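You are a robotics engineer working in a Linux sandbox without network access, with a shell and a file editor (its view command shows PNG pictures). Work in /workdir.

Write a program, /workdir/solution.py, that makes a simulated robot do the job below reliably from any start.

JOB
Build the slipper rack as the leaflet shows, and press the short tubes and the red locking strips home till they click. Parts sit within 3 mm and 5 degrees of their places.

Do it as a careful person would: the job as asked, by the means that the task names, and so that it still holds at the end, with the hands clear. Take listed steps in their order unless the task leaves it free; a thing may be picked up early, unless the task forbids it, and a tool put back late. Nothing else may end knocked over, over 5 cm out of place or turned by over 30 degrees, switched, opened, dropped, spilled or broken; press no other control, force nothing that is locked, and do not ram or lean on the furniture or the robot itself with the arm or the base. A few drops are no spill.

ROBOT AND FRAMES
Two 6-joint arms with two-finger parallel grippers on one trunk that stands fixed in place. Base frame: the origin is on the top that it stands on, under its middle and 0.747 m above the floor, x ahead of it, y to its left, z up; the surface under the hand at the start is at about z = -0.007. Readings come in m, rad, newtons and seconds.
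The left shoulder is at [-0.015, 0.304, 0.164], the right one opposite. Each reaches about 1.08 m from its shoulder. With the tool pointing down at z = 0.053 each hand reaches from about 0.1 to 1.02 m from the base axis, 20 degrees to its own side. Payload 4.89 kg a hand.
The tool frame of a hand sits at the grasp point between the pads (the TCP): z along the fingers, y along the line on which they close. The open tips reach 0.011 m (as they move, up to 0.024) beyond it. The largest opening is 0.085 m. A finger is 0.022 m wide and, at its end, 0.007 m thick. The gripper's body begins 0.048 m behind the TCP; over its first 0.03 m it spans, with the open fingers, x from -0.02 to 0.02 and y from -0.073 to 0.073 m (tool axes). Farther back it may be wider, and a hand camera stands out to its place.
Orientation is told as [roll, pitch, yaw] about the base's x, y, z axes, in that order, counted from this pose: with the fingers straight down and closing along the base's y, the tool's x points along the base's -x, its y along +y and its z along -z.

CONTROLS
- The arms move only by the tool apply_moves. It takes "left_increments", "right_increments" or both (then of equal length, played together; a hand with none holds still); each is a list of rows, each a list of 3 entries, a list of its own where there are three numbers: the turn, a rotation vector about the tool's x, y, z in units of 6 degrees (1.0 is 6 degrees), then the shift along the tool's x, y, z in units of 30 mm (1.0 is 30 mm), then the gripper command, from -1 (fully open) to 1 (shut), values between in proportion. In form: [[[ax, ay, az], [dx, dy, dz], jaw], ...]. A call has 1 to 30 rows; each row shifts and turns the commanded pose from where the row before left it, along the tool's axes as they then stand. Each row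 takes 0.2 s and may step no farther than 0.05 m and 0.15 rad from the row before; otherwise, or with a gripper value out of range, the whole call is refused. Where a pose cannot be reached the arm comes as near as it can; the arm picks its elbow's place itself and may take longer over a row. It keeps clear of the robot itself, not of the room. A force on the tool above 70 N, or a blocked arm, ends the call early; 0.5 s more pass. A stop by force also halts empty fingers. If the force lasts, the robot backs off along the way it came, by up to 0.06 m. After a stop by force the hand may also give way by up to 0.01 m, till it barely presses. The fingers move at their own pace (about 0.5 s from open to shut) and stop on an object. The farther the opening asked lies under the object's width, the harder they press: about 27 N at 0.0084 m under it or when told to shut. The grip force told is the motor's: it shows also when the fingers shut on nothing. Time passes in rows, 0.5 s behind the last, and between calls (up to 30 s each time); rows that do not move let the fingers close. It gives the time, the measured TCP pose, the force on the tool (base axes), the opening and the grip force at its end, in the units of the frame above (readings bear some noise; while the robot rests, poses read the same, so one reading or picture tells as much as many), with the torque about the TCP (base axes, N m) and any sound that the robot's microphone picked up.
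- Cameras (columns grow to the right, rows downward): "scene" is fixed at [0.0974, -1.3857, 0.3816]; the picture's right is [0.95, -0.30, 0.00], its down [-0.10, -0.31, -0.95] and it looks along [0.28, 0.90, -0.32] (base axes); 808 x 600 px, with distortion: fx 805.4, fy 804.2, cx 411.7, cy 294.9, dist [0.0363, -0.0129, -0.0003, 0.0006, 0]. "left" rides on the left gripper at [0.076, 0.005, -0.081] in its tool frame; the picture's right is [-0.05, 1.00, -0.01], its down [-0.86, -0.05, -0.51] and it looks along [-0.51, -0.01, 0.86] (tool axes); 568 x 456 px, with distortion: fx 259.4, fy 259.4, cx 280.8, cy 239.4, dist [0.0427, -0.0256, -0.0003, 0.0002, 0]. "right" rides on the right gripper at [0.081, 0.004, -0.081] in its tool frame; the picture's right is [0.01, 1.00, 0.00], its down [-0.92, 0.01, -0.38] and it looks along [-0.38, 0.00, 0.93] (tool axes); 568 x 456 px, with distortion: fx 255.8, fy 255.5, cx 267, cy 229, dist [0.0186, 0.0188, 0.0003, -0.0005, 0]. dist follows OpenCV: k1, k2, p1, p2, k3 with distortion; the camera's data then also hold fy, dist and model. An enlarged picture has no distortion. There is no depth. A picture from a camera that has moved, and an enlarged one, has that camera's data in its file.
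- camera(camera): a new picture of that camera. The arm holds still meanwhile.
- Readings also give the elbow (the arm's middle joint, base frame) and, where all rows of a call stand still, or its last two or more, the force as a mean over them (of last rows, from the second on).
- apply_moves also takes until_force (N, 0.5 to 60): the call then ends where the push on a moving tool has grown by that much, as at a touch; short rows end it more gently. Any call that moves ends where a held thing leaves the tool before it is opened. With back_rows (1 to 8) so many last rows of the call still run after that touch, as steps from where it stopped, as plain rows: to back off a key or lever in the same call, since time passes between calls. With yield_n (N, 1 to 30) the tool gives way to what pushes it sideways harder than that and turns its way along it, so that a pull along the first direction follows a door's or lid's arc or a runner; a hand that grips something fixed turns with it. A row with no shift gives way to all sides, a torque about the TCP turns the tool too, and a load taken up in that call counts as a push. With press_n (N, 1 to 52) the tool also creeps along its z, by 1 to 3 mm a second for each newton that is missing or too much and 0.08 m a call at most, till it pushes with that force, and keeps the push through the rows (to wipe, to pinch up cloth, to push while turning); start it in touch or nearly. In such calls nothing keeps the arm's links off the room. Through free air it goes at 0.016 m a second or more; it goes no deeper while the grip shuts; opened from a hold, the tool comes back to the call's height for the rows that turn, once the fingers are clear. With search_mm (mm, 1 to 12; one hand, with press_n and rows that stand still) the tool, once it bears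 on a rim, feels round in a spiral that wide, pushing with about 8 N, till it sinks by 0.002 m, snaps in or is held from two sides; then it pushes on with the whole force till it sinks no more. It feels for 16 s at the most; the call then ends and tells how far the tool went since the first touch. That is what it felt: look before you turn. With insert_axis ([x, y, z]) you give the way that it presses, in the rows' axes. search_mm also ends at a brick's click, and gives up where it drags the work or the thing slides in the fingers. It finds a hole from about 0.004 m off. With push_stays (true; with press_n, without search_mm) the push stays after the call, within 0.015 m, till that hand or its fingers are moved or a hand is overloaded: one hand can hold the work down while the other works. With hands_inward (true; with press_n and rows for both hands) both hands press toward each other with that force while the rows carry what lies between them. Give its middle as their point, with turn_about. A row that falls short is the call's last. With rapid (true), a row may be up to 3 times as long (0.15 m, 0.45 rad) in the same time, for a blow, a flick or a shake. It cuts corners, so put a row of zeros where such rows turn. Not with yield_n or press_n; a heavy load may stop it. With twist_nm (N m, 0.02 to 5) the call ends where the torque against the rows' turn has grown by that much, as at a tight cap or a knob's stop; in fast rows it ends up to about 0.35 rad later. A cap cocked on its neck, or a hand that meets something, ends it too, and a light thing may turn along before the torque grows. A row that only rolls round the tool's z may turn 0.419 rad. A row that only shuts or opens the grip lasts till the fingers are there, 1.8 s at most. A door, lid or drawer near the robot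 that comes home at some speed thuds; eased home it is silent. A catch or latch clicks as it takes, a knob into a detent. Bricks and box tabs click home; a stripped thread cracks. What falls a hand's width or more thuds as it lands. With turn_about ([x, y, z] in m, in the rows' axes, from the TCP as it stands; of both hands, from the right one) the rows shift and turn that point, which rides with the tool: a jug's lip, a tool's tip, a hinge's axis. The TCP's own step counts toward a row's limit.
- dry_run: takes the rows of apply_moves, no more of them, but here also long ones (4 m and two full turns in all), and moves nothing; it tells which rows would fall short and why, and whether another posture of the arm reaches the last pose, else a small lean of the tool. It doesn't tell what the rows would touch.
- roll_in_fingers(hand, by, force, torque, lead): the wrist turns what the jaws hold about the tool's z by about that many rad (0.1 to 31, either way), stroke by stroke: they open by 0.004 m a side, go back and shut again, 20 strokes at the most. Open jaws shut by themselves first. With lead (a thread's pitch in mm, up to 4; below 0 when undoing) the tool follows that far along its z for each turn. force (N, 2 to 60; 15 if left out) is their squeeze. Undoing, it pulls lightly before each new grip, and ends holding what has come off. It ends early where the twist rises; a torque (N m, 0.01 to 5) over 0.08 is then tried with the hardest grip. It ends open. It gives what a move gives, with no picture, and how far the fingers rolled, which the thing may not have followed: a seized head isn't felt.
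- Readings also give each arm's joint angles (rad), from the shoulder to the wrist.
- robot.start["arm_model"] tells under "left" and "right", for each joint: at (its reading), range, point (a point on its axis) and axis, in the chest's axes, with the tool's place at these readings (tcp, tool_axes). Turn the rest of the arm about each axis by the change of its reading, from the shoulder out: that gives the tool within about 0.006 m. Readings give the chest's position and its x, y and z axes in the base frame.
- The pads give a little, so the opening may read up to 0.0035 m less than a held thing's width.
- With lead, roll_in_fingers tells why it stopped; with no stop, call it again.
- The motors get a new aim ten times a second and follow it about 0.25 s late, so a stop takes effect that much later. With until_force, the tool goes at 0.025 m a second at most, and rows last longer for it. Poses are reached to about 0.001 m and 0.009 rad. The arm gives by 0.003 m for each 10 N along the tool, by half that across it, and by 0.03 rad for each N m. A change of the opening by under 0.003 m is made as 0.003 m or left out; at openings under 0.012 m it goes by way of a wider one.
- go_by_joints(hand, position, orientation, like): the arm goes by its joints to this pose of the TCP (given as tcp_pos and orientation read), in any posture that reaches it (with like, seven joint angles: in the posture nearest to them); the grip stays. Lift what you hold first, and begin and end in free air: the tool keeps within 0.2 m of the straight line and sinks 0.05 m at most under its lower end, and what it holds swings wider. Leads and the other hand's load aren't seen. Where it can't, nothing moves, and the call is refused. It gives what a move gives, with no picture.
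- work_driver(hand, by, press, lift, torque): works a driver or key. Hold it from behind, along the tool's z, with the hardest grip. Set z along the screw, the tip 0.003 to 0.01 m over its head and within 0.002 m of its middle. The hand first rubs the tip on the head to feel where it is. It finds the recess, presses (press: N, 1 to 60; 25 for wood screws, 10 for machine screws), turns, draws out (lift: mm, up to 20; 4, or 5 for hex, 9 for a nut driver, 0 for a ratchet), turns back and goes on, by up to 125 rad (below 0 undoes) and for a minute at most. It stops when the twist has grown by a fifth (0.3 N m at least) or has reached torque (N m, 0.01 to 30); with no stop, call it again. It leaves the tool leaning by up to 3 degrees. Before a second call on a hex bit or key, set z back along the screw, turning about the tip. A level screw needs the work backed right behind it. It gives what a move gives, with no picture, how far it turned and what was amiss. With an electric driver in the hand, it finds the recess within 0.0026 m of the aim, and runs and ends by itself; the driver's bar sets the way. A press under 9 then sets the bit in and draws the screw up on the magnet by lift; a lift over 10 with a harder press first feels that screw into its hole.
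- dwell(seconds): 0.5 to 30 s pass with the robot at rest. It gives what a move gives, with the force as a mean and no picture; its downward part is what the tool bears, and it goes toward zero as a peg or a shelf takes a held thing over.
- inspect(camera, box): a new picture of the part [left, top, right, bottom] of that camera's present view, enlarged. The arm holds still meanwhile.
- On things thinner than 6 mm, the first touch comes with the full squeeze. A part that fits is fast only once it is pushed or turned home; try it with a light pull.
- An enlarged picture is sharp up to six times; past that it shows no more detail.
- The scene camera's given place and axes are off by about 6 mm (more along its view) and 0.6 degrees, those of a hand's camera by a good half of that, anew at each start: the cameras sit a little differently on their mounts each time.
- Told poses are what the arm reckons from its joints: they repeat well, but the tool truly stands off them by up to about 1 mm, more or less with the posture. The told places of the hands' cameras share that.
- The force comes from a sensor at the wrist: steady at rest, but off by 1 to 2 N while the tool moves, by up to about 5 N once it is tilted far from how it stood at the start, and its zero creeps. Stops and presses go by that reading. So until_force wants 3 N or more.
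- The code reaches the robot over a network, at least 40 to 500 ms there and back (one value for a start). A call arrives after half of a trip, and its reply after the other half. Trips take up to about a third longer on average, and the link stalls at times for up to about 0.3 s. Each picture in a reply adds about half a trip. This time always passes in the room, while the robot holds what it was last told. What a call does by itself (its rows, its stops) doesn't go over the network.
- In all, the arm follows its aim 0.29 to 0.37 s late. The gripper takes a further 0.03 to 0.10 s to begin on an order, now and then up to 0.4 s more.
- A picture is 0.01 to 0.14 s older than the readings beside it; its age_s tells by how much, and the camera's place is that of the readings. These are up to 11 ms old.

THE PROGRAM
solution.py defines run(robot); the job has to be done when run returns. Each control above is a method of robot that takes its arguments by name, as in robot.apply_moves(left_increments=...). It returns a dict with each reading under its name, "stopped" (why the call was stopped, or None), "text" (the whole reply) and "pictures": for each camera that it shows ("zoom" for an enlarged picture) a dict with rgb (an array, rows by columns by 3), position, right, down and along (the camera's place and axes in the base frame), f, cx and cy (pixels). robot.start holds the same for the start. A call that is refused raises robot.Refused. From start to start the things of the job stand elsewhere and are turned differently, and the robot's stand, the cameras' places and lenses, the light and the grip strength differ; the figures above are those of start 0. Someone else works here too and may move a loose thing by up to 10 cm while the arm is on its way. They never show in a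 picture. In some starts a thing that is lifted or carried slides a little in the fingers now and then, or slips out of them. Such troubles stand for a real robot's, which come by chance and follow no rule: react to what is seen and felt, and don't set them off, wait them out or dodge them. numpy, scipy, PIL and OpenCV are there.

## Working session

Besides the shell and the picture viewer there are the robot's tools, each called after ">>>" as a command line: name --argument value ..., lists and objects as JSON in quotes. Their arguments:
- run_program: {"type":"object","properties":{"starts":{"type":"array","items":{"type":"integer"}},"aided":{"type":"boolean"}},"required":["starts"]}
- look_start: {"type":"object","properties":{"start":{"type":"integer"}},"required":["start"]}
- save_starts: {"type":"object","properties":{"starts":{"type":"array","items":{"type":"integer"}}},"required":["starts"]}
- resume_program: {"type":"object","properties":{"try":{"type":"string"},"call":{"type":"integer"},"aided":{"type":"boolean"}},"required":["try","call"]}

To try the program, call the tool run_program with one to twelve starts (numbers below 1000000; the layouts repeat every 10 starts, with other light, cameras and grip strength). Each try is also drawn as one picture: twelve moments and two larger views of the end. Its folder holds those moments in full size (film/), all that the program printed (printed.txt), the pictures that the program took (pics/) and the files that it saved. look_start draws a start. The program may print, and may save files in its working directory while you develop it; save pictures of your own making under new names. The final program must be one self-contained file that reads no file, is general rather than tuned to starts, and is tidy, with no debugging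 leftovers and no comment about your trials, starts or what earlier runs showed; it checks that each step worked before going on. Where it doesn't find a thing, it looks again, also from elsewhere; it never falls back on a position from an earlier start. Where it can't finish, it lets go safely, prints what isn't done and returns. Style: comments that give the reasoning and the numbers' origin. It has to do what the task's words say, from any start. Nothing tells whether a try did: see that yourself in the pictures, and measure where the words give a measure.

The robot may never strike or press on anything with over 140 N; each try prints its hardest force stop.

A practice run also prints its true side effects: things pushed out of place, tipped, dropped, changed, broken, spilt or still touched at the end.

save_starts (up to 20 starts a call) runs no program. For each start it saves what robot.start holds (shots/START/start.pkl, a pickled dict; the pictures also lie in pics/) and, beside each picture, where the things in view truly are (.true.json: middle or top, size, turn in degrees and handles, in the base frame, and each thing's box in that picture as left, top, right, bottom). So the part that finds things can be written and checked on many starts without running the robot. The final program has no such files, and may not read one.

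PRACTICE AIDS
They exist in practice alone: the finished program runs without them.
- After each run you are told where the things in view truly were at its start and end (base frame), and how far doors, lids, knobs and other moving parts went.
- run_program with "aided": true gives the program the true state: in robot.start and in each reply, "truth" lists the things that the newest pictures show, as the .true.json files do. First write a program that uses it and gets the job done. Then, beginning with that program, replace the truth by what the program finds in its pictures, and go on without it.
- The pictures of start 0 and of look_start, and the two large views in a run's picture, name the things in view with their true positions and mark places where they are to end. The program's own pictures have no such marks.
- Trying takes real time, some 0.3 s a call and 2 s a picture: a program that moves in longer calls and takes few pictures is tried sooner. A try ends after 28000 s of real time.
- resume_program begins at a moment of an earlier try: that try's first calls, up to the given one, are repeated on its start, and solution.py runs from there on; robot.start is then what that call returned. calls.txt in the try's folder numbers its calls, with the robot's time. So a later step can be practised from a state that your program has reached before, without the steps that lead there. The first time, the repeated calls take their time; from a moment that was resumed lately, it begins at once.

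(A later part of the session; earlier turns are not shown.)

```bash
cd /workdir; cat dev/p2.py
```

```text
# ---------------------------------------------------------------------------------------- vision
# An outline is a list of edge points with their directions, running so that the thing lies on
# the left as the camera sees it.

def stroke(start, end, count):
    start, end = np.array(start, float), np.array(end, float)
    along = (np.arange(count)[:, None] + 0.8) / (count + 0.6)   # keeps off the corners
    return np.c_[start + along * (end - start), np.tile(unit(end - start), (count, 1))]


def strokes(corners, count):
    return np.vstack([stroke(start, end, count) for start, end in zip(corners, corners[1:])])


def arc(middle, radius, first, last, count):
    angles = first + (np.arange(count) + 0.5) / count * (last - first)
    out = np.c_[np.cos(angles), np.sin(angles), 0 * angles]
    return np.c_[middle + radius * out, np.sign(last - first) * np.cross(Z, out)]


def and_turned(*pieces):
    """The pieces and their copies half a turn round."""
    edges = np.vstack(pieces)
    return np.vstack([edges, edges * [-1, -1, 1, -1, -1, 1]])


def top_outlines():
    """The upper faces of the things that are found by them."""
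    inner, outer = SOCKET_Y - RAIL_HALF, SOCKET_Y + RAIL_HALF
    base = [stroke((0.078, outer, RAIL_TOP), (-0.078, outer, RAIL_TOP), 24)]
    for i in range(-2, 3):
        x = i * SLAT_PITCH + SLAT_HALF
        base.append(stroke((x, -inner, SLAT_TOP), (x, inner, SLAT_TOP), 14))
        if i < 2:
            base.append(stroke((x, inner, RAIL_TOP), (x + SLAT_PITCH - 2 * SLAT_HALF, inner, RAIL_TOP), 4))
    for x in (SOCKET_X, -SOCKET_X):
        base.append(arc((x, SOCKET_Y, SOCKET_TOP - 0.001), BORE_R, np.pi, -np.pi, 14))
        base.append(arc((x, SOCKET_Y, SOCKET_TOP - 0.0005), SOCKET_R, -np.pi, np.pi, 14))
    h, z = BAR_HALF, BAR_TOP
    bar = [stroke((BAR_BODY, h, z), (-BAR_BODY, h, z), 24), and_turned(arc((SOCKET_X, 0, z), h, -2.1, 2.1, 12))]
    stops = [-BAR_BODY] + [i * NOTCH_PITCH + a * NOTCH_HALF for i in range(-2, 3) for a in (-1, 1)] + [BAR_BODY]
    bar += [stroke((a, -h, z), (b, -h, z), 3) for a, b in zip(stops[::2], stops[1::2])]
    bar += [strokes([(a, -h, z), (a, NOTCH_WALL, z), (b, NOTCH_WALL, z), (b, -h, z)], 3)
            for a, b in zip(stops[1::2], stops[2::2])]
    rest = [stroke((REST_X, (i + 0.17) * REST_PITCH, REST_TOP), (REST_X, (i + 0.83) * REST_PITCH, REST_TOP), 5)
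            for i in range(-2, 2)] + [stroke((0.065, REST_Y, 0.003), (-0.065, REST_Y, 0.003), 16)]
    rise = LEAFLET_FACE[:3, 2] * 0.12
    leaflet = [stroke(LEAFLET_HALF * Y, -LEAFLET_HALF * Y, 60),
               stroke(-LEAFLET_HALF * Y, rise - LEAFLET_HALF * Y, 10),
               stroke(rise + LEAFLET_HALF * Y, LEAFLET_HALF * Y, 10)]
    return {"base": and_turned(*base), "bar": np.vstack(bar), "rest": and_turned(*rest),
            "leaflet": np.vstack(leaflet)}


def bar_marks():
    """Round ends, bores, pins and notches tell how a bar has tumbled. Gives their edges, and the way
    that each faces."""

    def step(x, y, half, rise):
        return strokes([(x + a * half, y, BAR_TOP + b * rise) for a, b in ((1, 0), (1, 1), (-1, 1), (-1, 0))], 2)

    marks = [(and_turned(arc(SOCKET_X * X, BORE_R, -np.pi, np.pi, 14), arc(SOCKET_X * X, BAR_HALF, 2, -2, 6)), -Z),
             (and_turned(arc((SOCKET_X, 0, BAR_TOP), BAR_HALF, -2, 2, 6)), Z)]
    for a, b in CORNERS:
        flank = stroke(*[(a * STRIP_HALF, 0, z) for z in (0, BAR_TOP)[::a * b]], 6)
        marks += [(flank, -b * Y), (step(a * SOCKET_X, 0, b * PIN / 2, PIN), Z - 0.4 * b * Y)]
    marks += [(step(i * NOTCH_PITCH, -BAR_HALF, NOTCH_HALF, -NOTCH_DEPTH), -Y) for i in range(-2, 3)]
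    return np.vstack([np.c_[edges, np.tile(facing, (len(edges), 1))] for edges, facing in marks])


TOP_OUTLINES, BAR_MARKS = top_outlines(), bar_marks()


def rod_outline(half, radius, eyes):
    """A rod along x, from each eye: its two flanks and the rims of its ends as far as they show."""
    toward = unit(eyes * [0, 1, 1])[:, None]
    side = np.cross(toward, X)
    front, back = np.linspace(-0.9, 0.9, 7)[:, None], np.linspace(1.2, 2 * np.pi - 1.2, 13)[:, None]
    pieces = []
    for sign in (1, -1):
        pieces.append((np.linspace(-0.95, 0.95, 30)[:, None] * half * X - sign * radius * side, sign * X, True))
        beyond = sign * eyes[:, :1] - half
        hidden = -beyond > length(eyes[:, None, 1:])   # the chamfer faces away from the eye
        face_shows = beyond > 0.3 * length(eyes[:, None, 1:])
        for x, r, angles, way, shows in ((half - CHAMFER, radius, front, sign, hidden),
                                         (half, radius - CHAMFER, front, sign, ~hidden),
                                         (half, radius - CHAMFER, back, -sign, face_shows)):
            pieces.append((sign * x * X + r * (np.cos(angles) * toward + np.sin(angles) * side),
                           way * (np.cos(angles) * side - np.sin(angles) * toward), shows))
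    pieces = [(points, run + 0 * points, np.broadcast_to(shows, points.shape[:2])) for points, run, shows in pieces]
    return [np.concatenate(column, 1) for column in zip(*pieces)]


def box_outline(middle, half, eyes, counts):
    """Silhouette of a box: the edges between a face that the eye sees and one that it doesn't."""
    points, directions, used = [], [], []
    for axis, (a, b) in itertools.product(range(3), CORNERS):
        run, first, second = np.roll(np.eye(3), -axis, 0) * [[1], [a], [b]]
        centre = middle + (first + second) * half
        edge = stroke(centre - run * half, centre + run * half, counts[axis])[:, :3]
        sees_first, sees_second = (eyes - centre) @ first > 0, (eyes - centre) @ second > 0
        points.append(np.broadcast_to(edge, (len(eyes),) + edge.shape))
        directions.append(np.where(sees_first, 1, -1)[:, None, None] * np.cross(first, second) + 0 * edge)
        used.append(np.repeat((sees_first != sees_second)[:, None], len(edge), 1))
    return np.concatenate(points, 1), np.concatenate(directions, 1), np.concatenate(used, 1)


def outline(thing, eyes):
    """Edge points, their directions and which of them count, for each eye; all in the thing's frame."""
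    k = thing.scale
    if thing.kind in RODS:   # the outermost millimetre of a lying one mirrors the bench
        half, radius = np.multiply(RODS[thing.kind], k)
        return rod_outline(half, radius - 0.0009 * (thing.channel == "grey"), eyes)
    if thing.roll():
        body = box_outline(BAR_TOP / 2 * Z * k, np.array([BAR_BODY, BAR_HALF, BAR_TOP / 2]) * k, eyes, (20, 0, 0))
        points, directions, facing = np.split(np.tile(BAR_MARKS, (len(eyes), 1, 1)), 3, 2)
        marks = points * k, directions, ((eyes[:, None] - points * k) * facing).sum(2) > 0.05
        return [np.concatenate(pair, 1) for pair in zip(body, marks)]
    if thing.kind not in TOP_OUTLINES:
        middle, half, _ = BULK[thing.kind][0]
        return box_outline(np.multiply(middle, k), np.multiply(half, k), eyes, (20, 9, 2))
    edges = np.tile(TOP_OUTLINES[thing.kind], (len(eyes), 1, 1))
    if thing.kind == "rest":   # its sides are as brown as its top: where one shows, its foot is the edge
        edges[..., 2] *= ((eyes[:, None] - edges[..., :3]) * np.cross(Z, edges[..., 3:])).sum(2) > 0
    return edges[..., :3] * (1 if thing.kind == "leaflet" else k), edges[..., 3:], np.ones(edges.shape[:2], bool)


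def blocked(eye, points, boxes):
    """Which points lie behind one of the boxes, seen from the eye."""
    hidden = np.zeros(len(points), bool)
    for pose, half, rounding in boxes:
        origin, rays = (eye - pose[:3, 3]) @ pose[:3, :3], (points - eye) @ pose[:3, :3] + 1e-12
        low, high = (-half - rounding - origin) / rays, (half + rounding - origin) / rays
        enter, leave = np.minimum(low, high).max(1), np.maximum(low, high).min(1)
        hidden |= (enter < leave) & (leave > 0) & (enter < 0.99)
    return hidden


def sample(image, pixels):
    """Bilinear values of an image at pixels (n x m x 2)."""
    pixels = pixels.astype(np.float32)
    return np.concatenate([cv2.remap(image, part[..., 0], part[..., 1], cv2.INTER_LINEAR)
                           for part in np.array_split(pixels, len(pixels) // 30000 + 1)])


class View:
    """A picture from the hand camera."""

    def __init__(self, picture, opening, arm):
        self.arm, self.told = arm, camera_pose(picture) @ inv(arm.camera)
        self.place()
        self.focal = np.array([picture["f"], picture.get("fy", picture["f"])])
        self.centre = np.array([picture["cx"], picture["cy"]]) - 0.5   # told from the pixels' corner
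        self.lens = np.array(picture.get("dist", np.zeros(5)), float)
        self.rgb = cv2.GaussianBlur(np.asarray(picture["rgb"], np.float32), (0, 0), 0.7)
        red, green, _ = np.moveaxis(self.rgb, 2, 0)
        # Edges are weighed against the light around them, so that shadows don't matter.
        self.light = cv2.GaussianBlur((red + green) / 2, (0, 0), 3) + 15
        self.tint = np.log((red + 1) / (green + 1))   # 0.13 to 0.23 under the cast on the bench, as far over it on wood
        # White stands out from the green bench best in red light; red and wood do so by their hue.
        # Steel mirrors its surroundings, and may differ from them either way in either. Lying flat,
        # it mirrors the grey ceiling.
        self.channels = {"white": [red.copy()], "red": [red - green], "steel": [red.copy(), red - green],
                         "grey": [0.3 * self.light * np.exp(-((self.tint - arm.cast) / 0.09) ** 2)]}
        self.open = self._past_hand(opening)
        self._slopes = {}

    def place(self):
        """Works out where tool and camera truly were, by what is known of the arm's errors."""
        self.tool = self.arm.correct([self.told], 1)[0]
        self.pose = self.tool @ self.arm.camera @ self.arm.mount
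        self.eye = self.pose[:3, 3]

    def _past_hand(self, opening):
        """1 for the pixels that the fingers leave free, else 0."""
        rows, columns = self.light.shape
        grid = np.dstack(np.meshgrid(np.arange(1.5, columns, 4), np.arange(1.5, rows, 4)))
        rays = np.dstack([(grid - self.centre) / self.focal, np.ones(grid.shape[:2])])
        boxes = [(self.tool @ shift(0, side * (opening / 2 + y), z), np.array(half), 0.0) for side in (1, -1)
                 for y, z, half in ((0.005, 0.002, (0.013, 0.006, 0.024)), (0.02, -0.03, (0.016, 0.018, 0.018)),
                                    (0.033, -0.055, (0.021, 0.032, 0.02)))]
        boxes.append((self.tool @ shift(z=-PALM - 0.02), np.array([0.021, 0.073, 0.02]), 0.0))
        free = ~blocked(self.eye, apply(self.pose, rays.reshape(-1, 3)), boxes).reshape(grid.shape[:2])
        free[[0, -1]] = free[:, [0, -1]] = False
        return cv2.resize(free.astype(np.float32), (columns, rows), interpolation=cv2.INTER_NEAREST)

    def project(self, points):
        local = (points - self.eye) @ self.pose[:3, :3]
        ideal = np.clip(local[..., :2] / np.maximum(local[..., 2:], 1e-4), -3, 3)
        r2 = np.minimum((ideal ** 2).sum(-1, keepdims=True), 2.6)   # the lens model ends at the corners
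        k1, k2, p1, p2 = self.lens[:4]
        bent = ideal * (1 + k1 * r2 + k2 * r2 ** 2 + 2 * (ideal @ [p2, p1])[..., None]) + r2 * [p2, p1]
        return self.centre + self.focal * bent

    def edge_pixels(self, points, directions):
        """Pixels of edge points, and the unit normals there that point into the thing."""
        pixels = self.project(points)
        run = unit(self.project(points + 2e-4 * directions) - pixels)
        return pixels, np.stack([run[..., 1], -run[..., 0]], -1)

    def slopes(self, channel, blur):
        if (channel, blur) not in self._slopes:
            slope = squashed_slopes(self.channels[channel], self.light, self.open)
            if blur:
                slope = cv2.GaussianBlur(slope, (0, 0), blur) * np.hypot(1, blur / 1.6)
            self._slopes[channel, blur] = slope
        return self._slopes[channel, blur]


def squashed_slopes(images, light, free):
    """A channel's gradient, its size squashed to under 1 so that faint edges count too."""
    images = [cv2.GaussianBlur(image, (0, 0), 0.8) for image in images]
    slopes = [np.dstack([cv2.Sobel(image, -1, 1, 0), cv2.Sobel(image, -1, 0, 1)]) / 8 for image in images]
    slope = slopes[0] if len(slopes) == 1 else sum(map(doubled, slopes))
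    return slope * (free / (length(slope) + 0.04 * light + 1e-6))[..., None]   # half way at 4 % a pixel


def doubled(slopes):
    """Slopes at twice their angle, so that an edge counts the same whichever side is the lighter."""
    x, y = np.moveaxis(slopes, -1, 0)
    return np.stack([x * x - y * y, 2 * x * y], -1) / (length(slopes)[..., None] + 1e-6)


def scores(views, thing, poses, blur):
    """How well the thing's edges agree with the views at each of many poses, about 0 to 1."""
    total, count = 0.0, 0.0
    for view in views:
        points, directions, used = outline(thing, apply(inv(poses), view.eye[None])[:, 0])
        keep = used.any(0)
        pixels, normals = view.edge_pixels(apply(poses, points[:, keep]),
                                           directions[:, keep] @ np.swapaxes(poses[:, :3, :3], 1, 2))
        slope = sample(view.slopes(thing.channel, blur), pixels)
        across = (slope * (doubled(normals) if thing.channel == "steel" else normals)).sum(-1)
        total = total + (across * used[:, keep]).sum(1)
        count = count + (np.maximum(sample(view.open, pixels), 0.3) * used[:, keep]).sum(1)
    return total / count


def best_of(views, thing, poses, blur):
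    """The one of many poses in which the thing agrees best with the views."""
    batches = np.array_split(poses, len(poses) // 3000 + 1)
    return poses[np.concatenate([scores(views, thing, batch, blur) for batch in batches]).argmax()]


def propped(views, part):
    """A fallen part may lie on other things with either end. Gives the pose that suits all views,
    of those that look the same in the first."""
    ends = part.ends()
    sight = views[0].eye - ends
    rises = np.array(list(itertools.product(np.arange(0, 0.07, 0.003), repeat=2)))
    ends = ends + rises[..., None] * sight / sight[:, 2:]
    along = unit(ends[:, 1] - ends[:, 0])
    across = unit(np.cross(Z, along))
    poses = np.tile(np.eye(4), (len(ends), 1, 1))
    poses[:, :3] = np.stack([along, across, np.cross(along, across), ends.mean(1)], 2)
    return best_of(views, part, poses @ inv(poses[0]) @ part.pose, 1.0)


def scan(views, thing, window, yaws, count=1):
    """The best places for a thing that is shifted within the window (x from, to, y from, to) and
    turned about the vertical: (score, pose), best first. Its outline is slid over the views,
    redrawn as from straight above at the outline's height."""
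    cell = 0.002
    level = shift(*-thing.pose[:2, 3]) @ thing.pose
    points, directions, used = outline(thing, apply(inv(level), np.array([[0.0, 0.0, 5.0]])))
    points, directions = apply(level, points[used]), directions[used] @ level[:3, :3].T
    height = np.median(points[:, 2])
    points, directions = (a[np.abs(points[:, 2] - height) < 0.016] for a in (points, directions))
    border = int(length(points[:, :2]).max() / cell) + 2
    xs, ys = (np.arange(a - border * cell, b + (border + 0.5) * cell, cell) for a, b in (window[:2], window[2:]))
    ground = np.stack(np.meshgrid(xs, ys, [height]), -1)[:, :, 0]
    field, seen = 0.0, 0.0
    for view in views:
        pixels = view.project(ground)
        free = cv2.erode(sample(view.open, pixels), np.ones((3, 3)))
        field = field + squashed_slopes([sample(image, pixels) for image in view.channels[thing.channel]],
                                        sample(view.light, pixels) * 1.5, free)
        seen = seen + free
    field = (field / np.maximum(seen, 1)[..., None]).astype(np.float32)
    best, best_yaw = -np.inf, 0.0
    for yaw in yaws:
        spin = turn(Z, yaw)[:3, :3]
        cells = np.round((points @ spin.T)[:, :2] / cell).astype(int) + border
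        normals = unit(np.cross(Z, directions @ spin.T)[:, :2])
        template = np.zeros((2 * border + 1, 2 * border + 1, 2), np.float32)
        np.add.at(template, (cells[:, 1], cells[:, 0]), normals)
        marks = cv2.matchTemplate(field, template, cv2.TM_CCORR) / len(points)
        best, best_yaw = np.maximum(marks, best), np.where(marks > best, yaw, best_yaw)
    found = []
    for _ in range(count):
        row, column = np.unravel_index(best.argmax(), best.shape)
        yaw = best_yaw[row, column]
        found.append((best[row, column], flat(xs[column + border], ys[row + border], 0, yaw) @ level))
        reach = np.array([np.cos(yaw), np.sin(yaw)]) * border   # the same thing, slid along itself
        cv2.line(best, *(tuple(int(v) for v in (column, row) + a * reach) for a in (1, -1)), -1.0, 11)
    return found


def find_edges(view, thing, others, reach):
    """Looks for the thing's edges within reach (m) of where they should be. Gives the outline's
    points in sight, the edge pixel for each, its normal, and how plain the edge is (0 to 1)."""
    points, directions, used = outline(thing, apply(inv(thing.pose), view.eye[None]))
    points, directions = points[used], directions[used]
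    world = apply(thing.pose, points)
    pixels, normals = view.edge_pixels(world, directions @ thing.pose[:3, :3].T)
    shown = (sample(view.open, pixels[None])[0] > 0.99) & ~blocked(
        view.eye, world, [box for other in others if other is not thing for box in other.boxes()])
    world, pixels, normals = world[shown], pixels[shown], normals[shown]
    if not len(world):
        return world, pixels, normals, np.zeros(0)
    width = np.maximum(reach * view.focal[0] / ((world - view.eye) @ view.pose[:3, 2]), 1.5)[:, None]
    steps = spread(width.max() + 1.5, 0.5)
    line = pixels[:, None] + steps[:, None] * normals[:, None]
    sideways = normals[:, None, ::-1] * [1, -1]
    profile = np.dstack([sum(sample(image, line + a * sideways) for a in (-1.5, 0, 1.5)) / 3
                         for image in view.channels[thing.channel]])
    slope = np.gradient(profile, 0.5, axis=1) / sample(view.light, pixels[:, None])[..., None]
    slope = length(slope) if thing.channel == "steel" else np.maximum(slope[..., 0], 0)
    before, here, after = slope[:, :-2], slope[:, 1:-1], slope[:, 2:]
    plain = here / (here + 0.025) * (here >= before) * (here > after) * (np.abs(steps[1:-1]) <= width)
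    pick = np.arange(len(world)), (plain * np.exp(-0.5 * (steps[1:-1] / width) ** 2)).argmax(1)
    fine = 0.25 * (after[pick] - before[pick]) / np.maximum(2 * here[pick] - before[pick] - after[pick], 1e-9)
    return world, pixels + (steps[1:-1][pick[1]] + np.clip(fine, -0.25, 0.25))[:, None] * normals, normals, plain[pick]


def place_by_ends(view, rod, freedom):
    """Moves a rod, as little as its freedom suggests, so that its ends lie where they show: at the
    first edge that is met on the way out along it. Edges behind it can't mislead this."""
    half, radius = np.multiply(RODS[rod.kind], rod.scale)
    eye = apply(inv(rod.pose), view.eye[None])[0]
    toward, angles = unit(eye * [0, 1, 1]), np.linspace(-0.8, 0.8, 9)[:, None]
    ring = radius * (np.cos(angles) * toward + np.sin(angles) * np.cross(toward, X))
    effects, misses = [], []
    for sign in (1, -1):
        rim = sign * (half - CHAMFER) * X + ring
        ray = unit(rim[4] - eye)
        if sign * ray[0] > -0.3 and length(apply(inv(view.tool) @ rod.pose, rim)[4]) < 0.04:
            continue   # it mirrors the fingers there, so that only the end's face would stand out
        across = unit(sign * (X - ray[0] * ray))
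        steps = spread(0.018, 0.0001)   # across the line of sight
        pixels = view.project(apply(rod.pose, rim + (steps / across[0])[:, None, None] * X))
        run = unit(pixels[-1] - pixels[0])
        change = np.median(length(sample(view.rgb, pixels + run) - sample(view.rgb, pixels - run))
                           * sample(view.open, pixels) / (sample(view.light, pixels) + 1), 1)
        # Along the steel the colour changes by 5 % in two pixels at most, at an end by 10 to 60 %.
        edges = np.flatnonzero((change[:-1] > np.quantile(change, 0.2) + 0.07) & (np.diff(change) < 0))
        if len(edges):
            effects.append(np.r_[across, np.cross(rim[4], across)] * freedom)
            misses.append(steps[edges[0]])
    if misses:
        rod.pose = rod.pose @ nudge(np.linalg.pinv(effects) @ misses * freedom)


def looks_round(view, rod):
    """Whether there is round steel where a rod is thought to be. A slat or a notch has the same
    outline, but its shade changes by 2 % at most in a tenth of the radius; a tube's, by 4 to 20 %."""
    half, radius = np.multiply(RODS[rod.kind], rod.scale)
    side = unit(np.cross(apply(inv(rod.pose), view.eye[None])[0], X))
    pixels = view.project(apply(rod.pose, spread(0.98, 0.02)[:, None, None] * half * X
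                                + spread(0.8, 0.1)[:, None] * radius * side))
    shades = np.log(sample(view.rgb, pixels)[sample(view.open, pixels).min(1) > 0.99].sum(2) + 10)
    return not len(shades) or np.median(np.abs(np.diff(shades))) > 0.028


def fit(views, thing, freedom, others=(), reaches=(0.003, 0.002, 0.001, 0.001), riders=(), seen_at=None):
    """Moves the thing so that its outline lies on the edges in the views. Freedom tells how far
    each of its six coordinates is in doubt. Riders are things fixed to it, whose edges count as its
    own. With seen_at, the pose in which each view by itself shows the thing, the kit's scale and the
    errors of arm and camera are fitted too, so that the views come to agree.
    Gives, for each view, the share of the outline in sight that lies on an edge."""
    arm, calibrate = views[0].arm, seen_at is not None
    pose, scale, mount, zeros = thing.pose, thing.scale, arm.mount, arm.zeros
    doubt = np.r_[freedom, [0.05, 0.005, 0.005, 0.01] + [0.01] * 3 + [0.001] * 4 if calibrate else []] + 1e-7

    def misses(values, matches):
        thing.pose = pose @ nudge(values[:6])
        if calibrate:
            thing.scale = scale * (1 + values[6])
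            arm.mount, arm.zeros = mount @ nudge(values[7:13]), zeros + values[13:]
            for view in views:
                view.place()
        return np.concatenate([((view.project(apply(thing.pose, points * thing.scale)) - pixels) * normals).sum(1)
                               for view, (points, pixels, normals, _) in zip(views, matches)])

    values = np.zeros(len(doubt))
    # An edge is good to half a pixel, or from near by to 0.25 mm, as the corners are rounded.
    fuzz = 0.0008 if thing.channel == "grey" else 0.00025
    for reach in reaches:
        matches, noise = [], []
        for view, start in zip(views, seen_at or [thing.pose] * len(views)):
            whole = [thing.at(start)] + [rider.at(start @ inv(pose) @ rider.pose) for rider in riders]
            points, *rest = map(np.concatenate, zip(*[find_edges(view, piece, whole[1:] + list(others), reach)
                                                      for piece in whole]))
            matches.append((apply(inv(start), points) / thing.scale, *rest))
            noise = np.r_[noise, np.hypot(0.5, fuzz * view.focal[0] / length(points - view.eye))]
        seen_at = None
        plain = np.concatenate([match[3] for match in matches])
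        slopes = np.transpose([misses(values + step, matches) - misses(values - step, matches)
                               for step in np.eye(len(values)) * 1e-5]) / 2e-5
        for _ in range(4):
            miss = misses(values, matches)
            weights = plain ** 2 / (noise ** 2 + (miss * 0.001 / reach) ** 2 * 2)
            weights /= 1 + (miss / noise * 0.0004 / reach) ** 2
            values = values - np.linalg.solve(slopes.T * weights @ slopes + np.diag(doubt ** -2),
                                              slopes.T @ (weights * miss) + values / doubt ** 2)
        miss = misses(values, matches)
    hits = np.split((np.abs(miss) < 2 * noise) & (plain > 0.35), np.cumsum([len(match[0]) for match in matches])[:-1])
    return np.array([hit.sum() / max(len(hit), 20) for hit in hits])


class Clutter(Thing):
    """The bottles and kitchen rolls that stand about, as a map. A spot is free of them if, in some
    view, the bench or something low shows through the air above it."""

    CELL, TOP = 0.01, 0.218   # they are 0.23 high at most; the arm's model has 0.012 to spare

    def __init__(self, views, kit, leaflet, shoulder):
        super().__init__("clutter", shift(0.03, -1.2, leaflet.pose[2, 3]), 1)
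        spots = apply(self.pose, np.moveaxis(np.mgrid[:66, :145, :1], 0, -1)[:, :, 0] * self.CELL)
        from_kit = gaps(spots + 0.004 * Z, 0, kit)
        # A tint, the logarithms of red over green and of green over blue, is the same in shadow.
        tints = [-np.diff(np.log(cv2.GaussianBlur(view.rgb, (0, 0), 1.5) + 4)) for view in views]
        around = [view.project(spots[None, (from_kit > 0.02) & (from_kit < 0.07)]) for view in views]
        seen = np.vstack([sample(tint, pixels)[sample(view.open, pixels) > 0.99]
                          for view, tint, pixels in zip(views, tints, around)])
        bench = np.median(seen[seen[:, 0] < np.median(seen[:, 0])], 0)
        shown, free = 0, False
        for view, tint in zip(views, tints):
            # White paper is redder than the bench by 0.08 to 0.18, flat cardboard by 0.27 to 0.45.
            low = (length(tint - bench + (0.045, 0)) < 0.1) | (length(tint - bench - (0.39, 0.19)) < 0.2)
            low = cv2.erode(low * view.open, np.ones((5, 5)))
            for height in np.arange(0.01, 0.14, 0.03):
                pixels = view.project(spots + height * Z)
                shown, free = shown + sample(view.open, pixels), free | (sample(low, pixels) > 0.5)
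        behind, beside, _ = np.moveaxis(apply(inv(leaflet.pose), spots), 2, 0)
        known = ((from_kit < 0.03) | (behind > -0.03) & (np.abs(beside) < LEAFLET_HALF + 0.03)
                 | (length((spots - shoulder - (0.03, 0.07, 0))[..., :2]) < 0.21))   # the arm's foot and housing
        tall = cv2.morphologyEx(np.uint8((shown > 3) & ~free & ~known), cv2.MORPH_OPEN, np.ones((3, 3)), borderValue=0)
        self.map = np.minimum(cv2.distanceTransform(1 - tall, cv2.DIST_L2, 5) * self.CELL, 1)

    def boxes(self):
        return []

    def distance(self, points):
        local = points - self.pose[:3, 3]
        cells = np.clip(np.round(local[..., :2] / self.CELL), 0, np.subtract(self.map.shape, 1)).astype(int)
        aside = np.hypot(self.map[cells[..., 0], cells[..., 1]], length(local[..., :2] - cells * self.CELL))
        return np.hypot(aside, np.maximum(local[..., 2] - self.TOP, 0))
```

```bash
cd /workdir; cat dev/p3.py dev/p3b.py
```

```text
# ---------------------------------------------------------------------------------------- motion

TOUCH = 8    # N; well over the sensor's 2 N of error in motion, well under what makes the grip slip
PRESS = 63   # N; clicks take up to about 49 N, and the arm stops by itself at 70 N


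class Trouble(Exception):
    """A step didn't work; the text says how."""


class Missing(Exception):
    """A thing can't be found from anywhere, so it is no use to try again."""


def line(start, end, step=0.01):
    """Poses from start to end in a straight line, turning evenly; a radian counts as 0.3 m."""
    way = offset(start, end)
    count = int(max(length(way[:3]), 0.3 * length(way[3:])) / step) + 1
    return list(start @ nudge(np.linspace(0, 1, count + 1)[:, None] * way))


class Hand:
    """Sends one hand along poses. Rows count from the commanded pose, so that is kept here."""

    def __init__(self, robot, side, correct=lambda poses, sign: poses):
        self.robot, self.side, self.correct, self.reply = robot, side, correct, robot.start
        self.aim, self.opening = self.pose, self.read("grip_width")
        self.clicked = False   # whether the part that is being built in has been heard to click home
        self.holds = False     # whether a part should be between the fingers

    def read(self, name):
        return np.array(self.reply[f"{self.side}_{name}"])

    @property
    def pose(self):
        return self.correct([tool_pose(self.reply, self.side)], 1)[0]

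    def _rows(self, poses):
        jaw = float(np.clip(1 - self.opening / 0.0425, -1, 1))
        told = self.correct([self.aim, *poses], -1)
        ways = [offset(a, b) for a, b in zip(told, told[1:])]
        return {f"{self.side}_increments":
                [[(np.degrees(way[3:]) / 6).tolist(), (way[:3] / 0.03).tolist(), jaw] for way in ways]}

    def send(self, poses, **options):
        """One row for each pose. Gives whether all of them were run."""
        for first in range(0, len(poses), 30):
            part = poses[first:first + 30]
            self.reply = self.robot.apply_moves(**self._rows(part), **options)
            self.clicked |= any(text.startswith("heard") and ("snap" in text or "click" in text)
                                for text in self.reply["text"].splitlines())
            error = offset(part[-1], self.pose)
            # Even the hardest press bends the arm by less than this.
            arrived = not self.reply["stopped"] and length(error[:3]) < 0.03 and length(error[3:]) < 0.06
            self.aim = part[-1] if arrived else self.pose   # a stop moves the commanded pose to the tool
            if self.holds and self.read("grip_width") < 0.004:   # the thinnest part reads 0.008 at least
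                self.holds = False
                raise Trouble("a part slipped out of the fingers")
            if not arrived:
                return False
        return True

    def reaches(self, path):
        """Whether the controller would follow the path without meeting the robot itself."""
        poses = [path[i] for i in np.linspace(0, len(path) - 1, min(len(path), 30)).round().astype(int)]
        return f"{self.side} hand would fall short" not in self.robot.dry_run(**self._rows(poses))

    def follow(self, path, pace=0.04, rest=2):
        """Runs along a path at pace (m a row), starting and ending softly, then rests some rows."""
        ways = np.array([offset(a, b) for a, b in zip(path, path[1:])])
        marks = np.r_[0, np.cumsum(np.maximum(length(ways[:, :3]), 0.32 * length(ways[:, 3:])) + 1e-9)]
        count = int(marks[-1] / pace) + 4
        speeds = np.minimum(np.minimum(np.arange(count) + 1, count - np.arange(count)), 4)
        places = np.interp(np.cumsum(speeds) / speeds.sum() * marks[-1], marks, np.arange(len(path)))
        legs = np.minimum(places.astype(int), len(ways) - 1)
        poses = [path[leg] @ nudge((place - leg) * ways[leg]) for leg, place in zip(legs, places)]
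        if not self.send(poses + [path[-1]] * rest):
            raise Trouble(f"the arm was stopped on its way ({self.reply['stopped']})")
        if rest:   # the tool rests at random around the commanded pose, so this keeps the aim from drifting
            self.aim = self.aim @ nudge(0.4 * offset(self.aim, self.pose))

    def go(self, pose, pace=0.03, rest=2):
        self.follow(line(self.aim, pose), pace, rest)

    def feel(self, poses, force, step=0.005):
        """Goes straight from pose to pose until the push has grown by the force. Gives whether it has."""
        path = [pose for a, b in zip([self.aim] + poses, poses) for pose in line(a, b, step)[1:]]
        return not self.send(path, until_force=float(force))

    def press(self):
        """Pushes straight down, harder and harder, till something clicks or the hand sinks away, as when
        the grip slips. Then it takes the push off."""
        top = self.pose[2, 3]
        for _ in range(9):
            force = self.read("wrist_force")
            if self.clicked or force[2] > PRESS - 3 or self.pose[2, 3] < top - 0.005:
                break
            # The arm gives by 0.3 mm a newton along the tool, and by half that across it.
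            step = shift(*0.00015 * force[:2], -0.0003 * min(PRESS - force[2], 15))
            self.send(line(self.aim, step @ self.aim, 0.002)[1:])
        self.go(raised(self.aim, self.pose[2, 3] - self.aim[2, 3]))

    def open_to(self, opening):
        self.opening = opening
        self.send([self.aim])
        return float(self.read("grip_width"))



# -------------------------------------------------------------------------------------- planning

COMFORT = 0.02        # more room than this is of no further use
LIFT = 0.045          # this much takes a part clear of its stand and its neighbours
LEAFLET_PUSH = 0.043  # things may end 5 cm from their places
ENGAGEMENT = {"post": SOCKET_TOP - POST_SEAT, "bar": POST_SEAT + 2 * POST_HALF - BAR_SEAT,
              "tube": NOTCH_DEPTH, "strip": PIN}   # how far each part goes into its place


def choose_site(base, leaflet, leeway, things, shoulder):
    """Where to build, and how far the leaflet has to give way for it.

    The shoulder housing should pass the near posts and, if it can be had, the nearest long tube;
    the hand needs room beside the rack over each loose part; and little should be moved."""
    k, (x, y, z) = base.scale, base.pose[:3, 3]
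    moves = np.array(list(itertools.product(np.arange(-0.02, 0.15, 0.0025), spread(0.12, 0.005), [0], [0], [0],
                                            spread(0.32, 0.04))))
    poses = nudge(moves + [x, y, z, 0, 0, yaw_of(base.pose)])
    corners = np.array([(a * SOCKET_X, b * SOCKET_Y, 0) for a, b in CORNERS]) * k
    swing = np.linspace(0, np.pi / 2, 24)   # of the housing, from straight ahead to the left
    housing = apply(inv(poses), shoulder + HOUSING_END * np.c_[np.cos(swing), np.sin(swing), 0 * swing])[..., :2]
    past_posts = length(np.abs(housing) - corners[0, :2]).min(1) - BAR_HALF * k - HOUSING_R
    past_tubes = -housing[..., 0].max(1) - (2 * NOTCH_PITCH + TUBE_R) * k - HOUSING_R
    parts = apply(inv(poses), np.array([thing.pose[:3, 3] for thing in things if thing.kind in ENGAGEMENT]))
    beside = length(np.maximum(np.abs(parts[..., :2]) - corners[0, :2], 0)).min(1)
    worth = (8 * np.minimum(past_posts, 0.012) + 2 * np.minimum(past_posts, COMFORT)
             + 8 * np.minimum(past_tubes, 0.003) + 2 * np.minimum(past_tubes, 0.014)
             + 3 * np.minimum(beside, 0.05) + np.minimum(beside, 0.07)
             - 0.1 * length(moves[:, :2]) - 0.02 * np.abs(moves[:, 5]))
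    rim = base.at(np.eye(4)).balls()
    rim = rim[rim[:, 2] < 0.007] + [0, 0, 0.004, 0]
    options = [(value - 0.3 * push, push, pose) for push in (0, leeway / 2, leeway)
               for free in [gaps(apply(poses, corners + 0.008 * Z), SOCKET_R * k,
                                 things + [leaflet.at(leaflet.pose @ shift(push))]).min(1) > 0.005]
               for value, pose in zip(worth[free], poses[free])]
    for _, push, pose in sorted(options, key=lambda option: -option[0]):
        way = np.array(line(base.pose, pose, 0.02)[1:])
        if gaps(apply(way, rim[:, :3]), rim[:, 3], things + [leaflet.at(leaflet.pose @ shift(push))]).min() > 0.003:
            return pose, push
    return base.pose, 0


def alike(kind):
    """The turns that leave a part as it was."""
    if kind == "post":
        return [flip @ turn(X, angle) for flip in (np.eye(4), HALF_TURN) for angle in np.arange(16) * np.pi / 8]
    if kind == "tube":
        return [flip @ turn(X, angle) for flip in (np.eye(4), HALF_TURN) for angle in spread(0.3, 0.15)]
    return [np.eye(4), HALF_TURN] if kind == "strip" else [np.eye(4)]


def holds(part, goal, floor, camera):
    """The ways to hold a part as it lies: (cost, the tool's pose in the part's frame)."""
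    k = part.scale

    def over(along, tips, tilt):
        """From above, with the lowest corner of the finger tips at a height in the part's frame."""
        tips = max(tips, floor + 0.0015 - (part.pose @ shift(along))[2, 3])
        return shift(along, 0, tips + TIP * np.cos(tilt) + 0.011 * abs(np.sin(tilt))) @ DOWN @ turn(Y, tilt)

    tilts = spread(0.45, 0.15)
    if part.kind == "base":   # by a slat; at an outer one the fingers can't wedge between its neighbours
        return [(0.5 * (abs(slat) < 2), shift(slat * SLAT_PITCH * k) @ turn(Z, way) @ over(0, SLAT_TOP * k - 0.007, 0))
                for slat in range(-2, 3) for way in (np.pi / 2, -np.pi / 2)]
    if part.kind == "post" and abs(part.pose[2, 0]) > 0.7:
        # Both ends stay in the camera's view. In an upright hold it can be pressed home at once.
        return [(cost + 0.2 * bool(tilt), shift(POST_HALF * k - depth) @ UPRIGHT @ turn(Y, tilt))
                for cost, depth in ((0, 0.026), (0.4, 0.005)) for tilt in tilts]
    if part.roll():   # by its upper 9 mm only, so that the lower finger can be drawn out from under it
        upper_face = part.rolls(-part.roll() * np.pi / 2)[0] @ shift(z=(BAR_TOP + BAR_HALF) * k - part.width() / 2)
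        return [(6 * abs(along), upper_face @ flip @ shift(along * k, 0, TIP - 0.009) @ DOWN)
                for flip in (np.eye(4), HALF_TURN) for along in spread(0.068, 0.017)]
    depths = {"post": (-0.01, -0.0055), "tube": (-0.008, -0.004), "bar": (0.008, 0.02), "strip": (0.0015,)}[part.kind]
    half = length(part.ends()[0] - part.ends()[1]) / 2
    if part.kind == "post" and abs(goal[2, 0]) > 0.7:   # half of the quarter turn is made at each end of the way
        places, tilts = [(0, half - 0.008)], (0.6, 0.8, 0.95)
    elif goal[2, 3] < floor + POST_HALF:   # it is only laid down elsewhere, so any hold will do
        places, tilts = [(-4 * along, along) for along in np.arange(0.01 - half, 0.005, 0.02)], spread(0.6, 0.3)
    else:   # a bar between its notches, a tube best beside a rail of the rest
        places = {"bar": [(6 * abs(along), along * k) for along in (-0.051, -0.017, 0.017)],
                  "tube": [(0, 0.016 - (REST_X - 0.02) * k), (0.25, -0.017 - REST_X * k), (0.6, -0.08 * k)],
                  "strip": [(0, 0.078 - half), (0.4, 0.04 - half)]}[part.kind]
    ways = [(cost + 0.5 * (tips > depths[0]), flip @ over(along, tips, tilt))
            for flip in (np.eye(4), HALF_TURN)[:1 + (part.kind == "bar")]
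            for tips in depths for tilt in tilts for cost, along in places]
    if part.kind in ("post", "bar") or goal[2, 3] < floor + POST_HALF:
        return ways
    # Tubes and strips show how they sit in the fingers only by an end, so that has to be in view.
    ends = [(inv(hold @ camera) @ shift(-half, 0, 0.01))[:3, 3] for _, hold in ways]
    return [way for way, end in zip(ways, ends) if -end[1] / end[2] < 0.77]


def approach_width(part):
    """The opening to come at a part with. Between slats and between tubes there is little to spare."""
    return part.width() + {"base": 0.005, "tube": 0.007}.get(part.kind, 0.01)


def way_out(part, things):
    """The least step aside after which a part, once lifted a little, can rise freely: it may have
    fallen with an end under the rack."""
    balls = part.balls()
    for distance, angle in itertools.product((0, 0.015, 0.03, 0.06, 0.1, 0.15), np.arange(8) * np.pi / 4):
        step = distance * turn(Z, yaw_of(part.pose) + angle)[:3, 0]
        way = LIFT * Z + np.vstack([np.linspace(0, step, 10)[3:], np.linspace(step, step + 0.15 * Z, 15)])
        if gaps(balls[:, :3] + way[:, None], balls[:, 3], things).min() > 0.003:
            return shift(*step)
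    return shift()


def grasps(arm, part, goal, things, floor):
    """The ways to take a part to a goal pose, easiest first: (cost, hold, start, end). The last two
    are the part's pose and the goal, turned so that the hold fits them."""

    def cost(pose, hold, load, aside):
        tool = pose @ hold
        tilt = np.arccos(np.clip(-tool[2, 2], -1, 1))
        if tilt > 1.05:
            return np.inf
        column = [raised(tool, height) for height in (0, 0.02, 0.045, 0.07, 0.1, 0.13, 0.16, 0.2, 0.25)]
        room = arm.room(column, approach_width(part), things, floor)
        if room > 0 and part.kind != "base":   # which is only slid
            room = min(room, arm.room(aside @ column[2:], approach_width(part), things, floor, load))
        return tilt + 2 * (1 - min(room / COMFORT, 1)) ** 3 if room > 0 else np.inf

    ways, out = [], way_out(part, things)
    for hold_cost, hold in holds(part, goal, floor, arm.camera):
        load = part.at(inv(hold)).balls()
        ends = [sorted(((cost(pose @ same, hold, load, aside), pose @ same) for same in alike(part.kind)),
                       key=lambda end: end[0])[:3] for pose, aside in ((part.pose, out), (goal, shift()))]
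        ways += [(hold_cost + first + second, hold, start, end)
                 for (first, start), (second, end) in itertools.product(*ends) if first + second < np.inf]
    return sorted(ways, key=lambda way: way[0])
```

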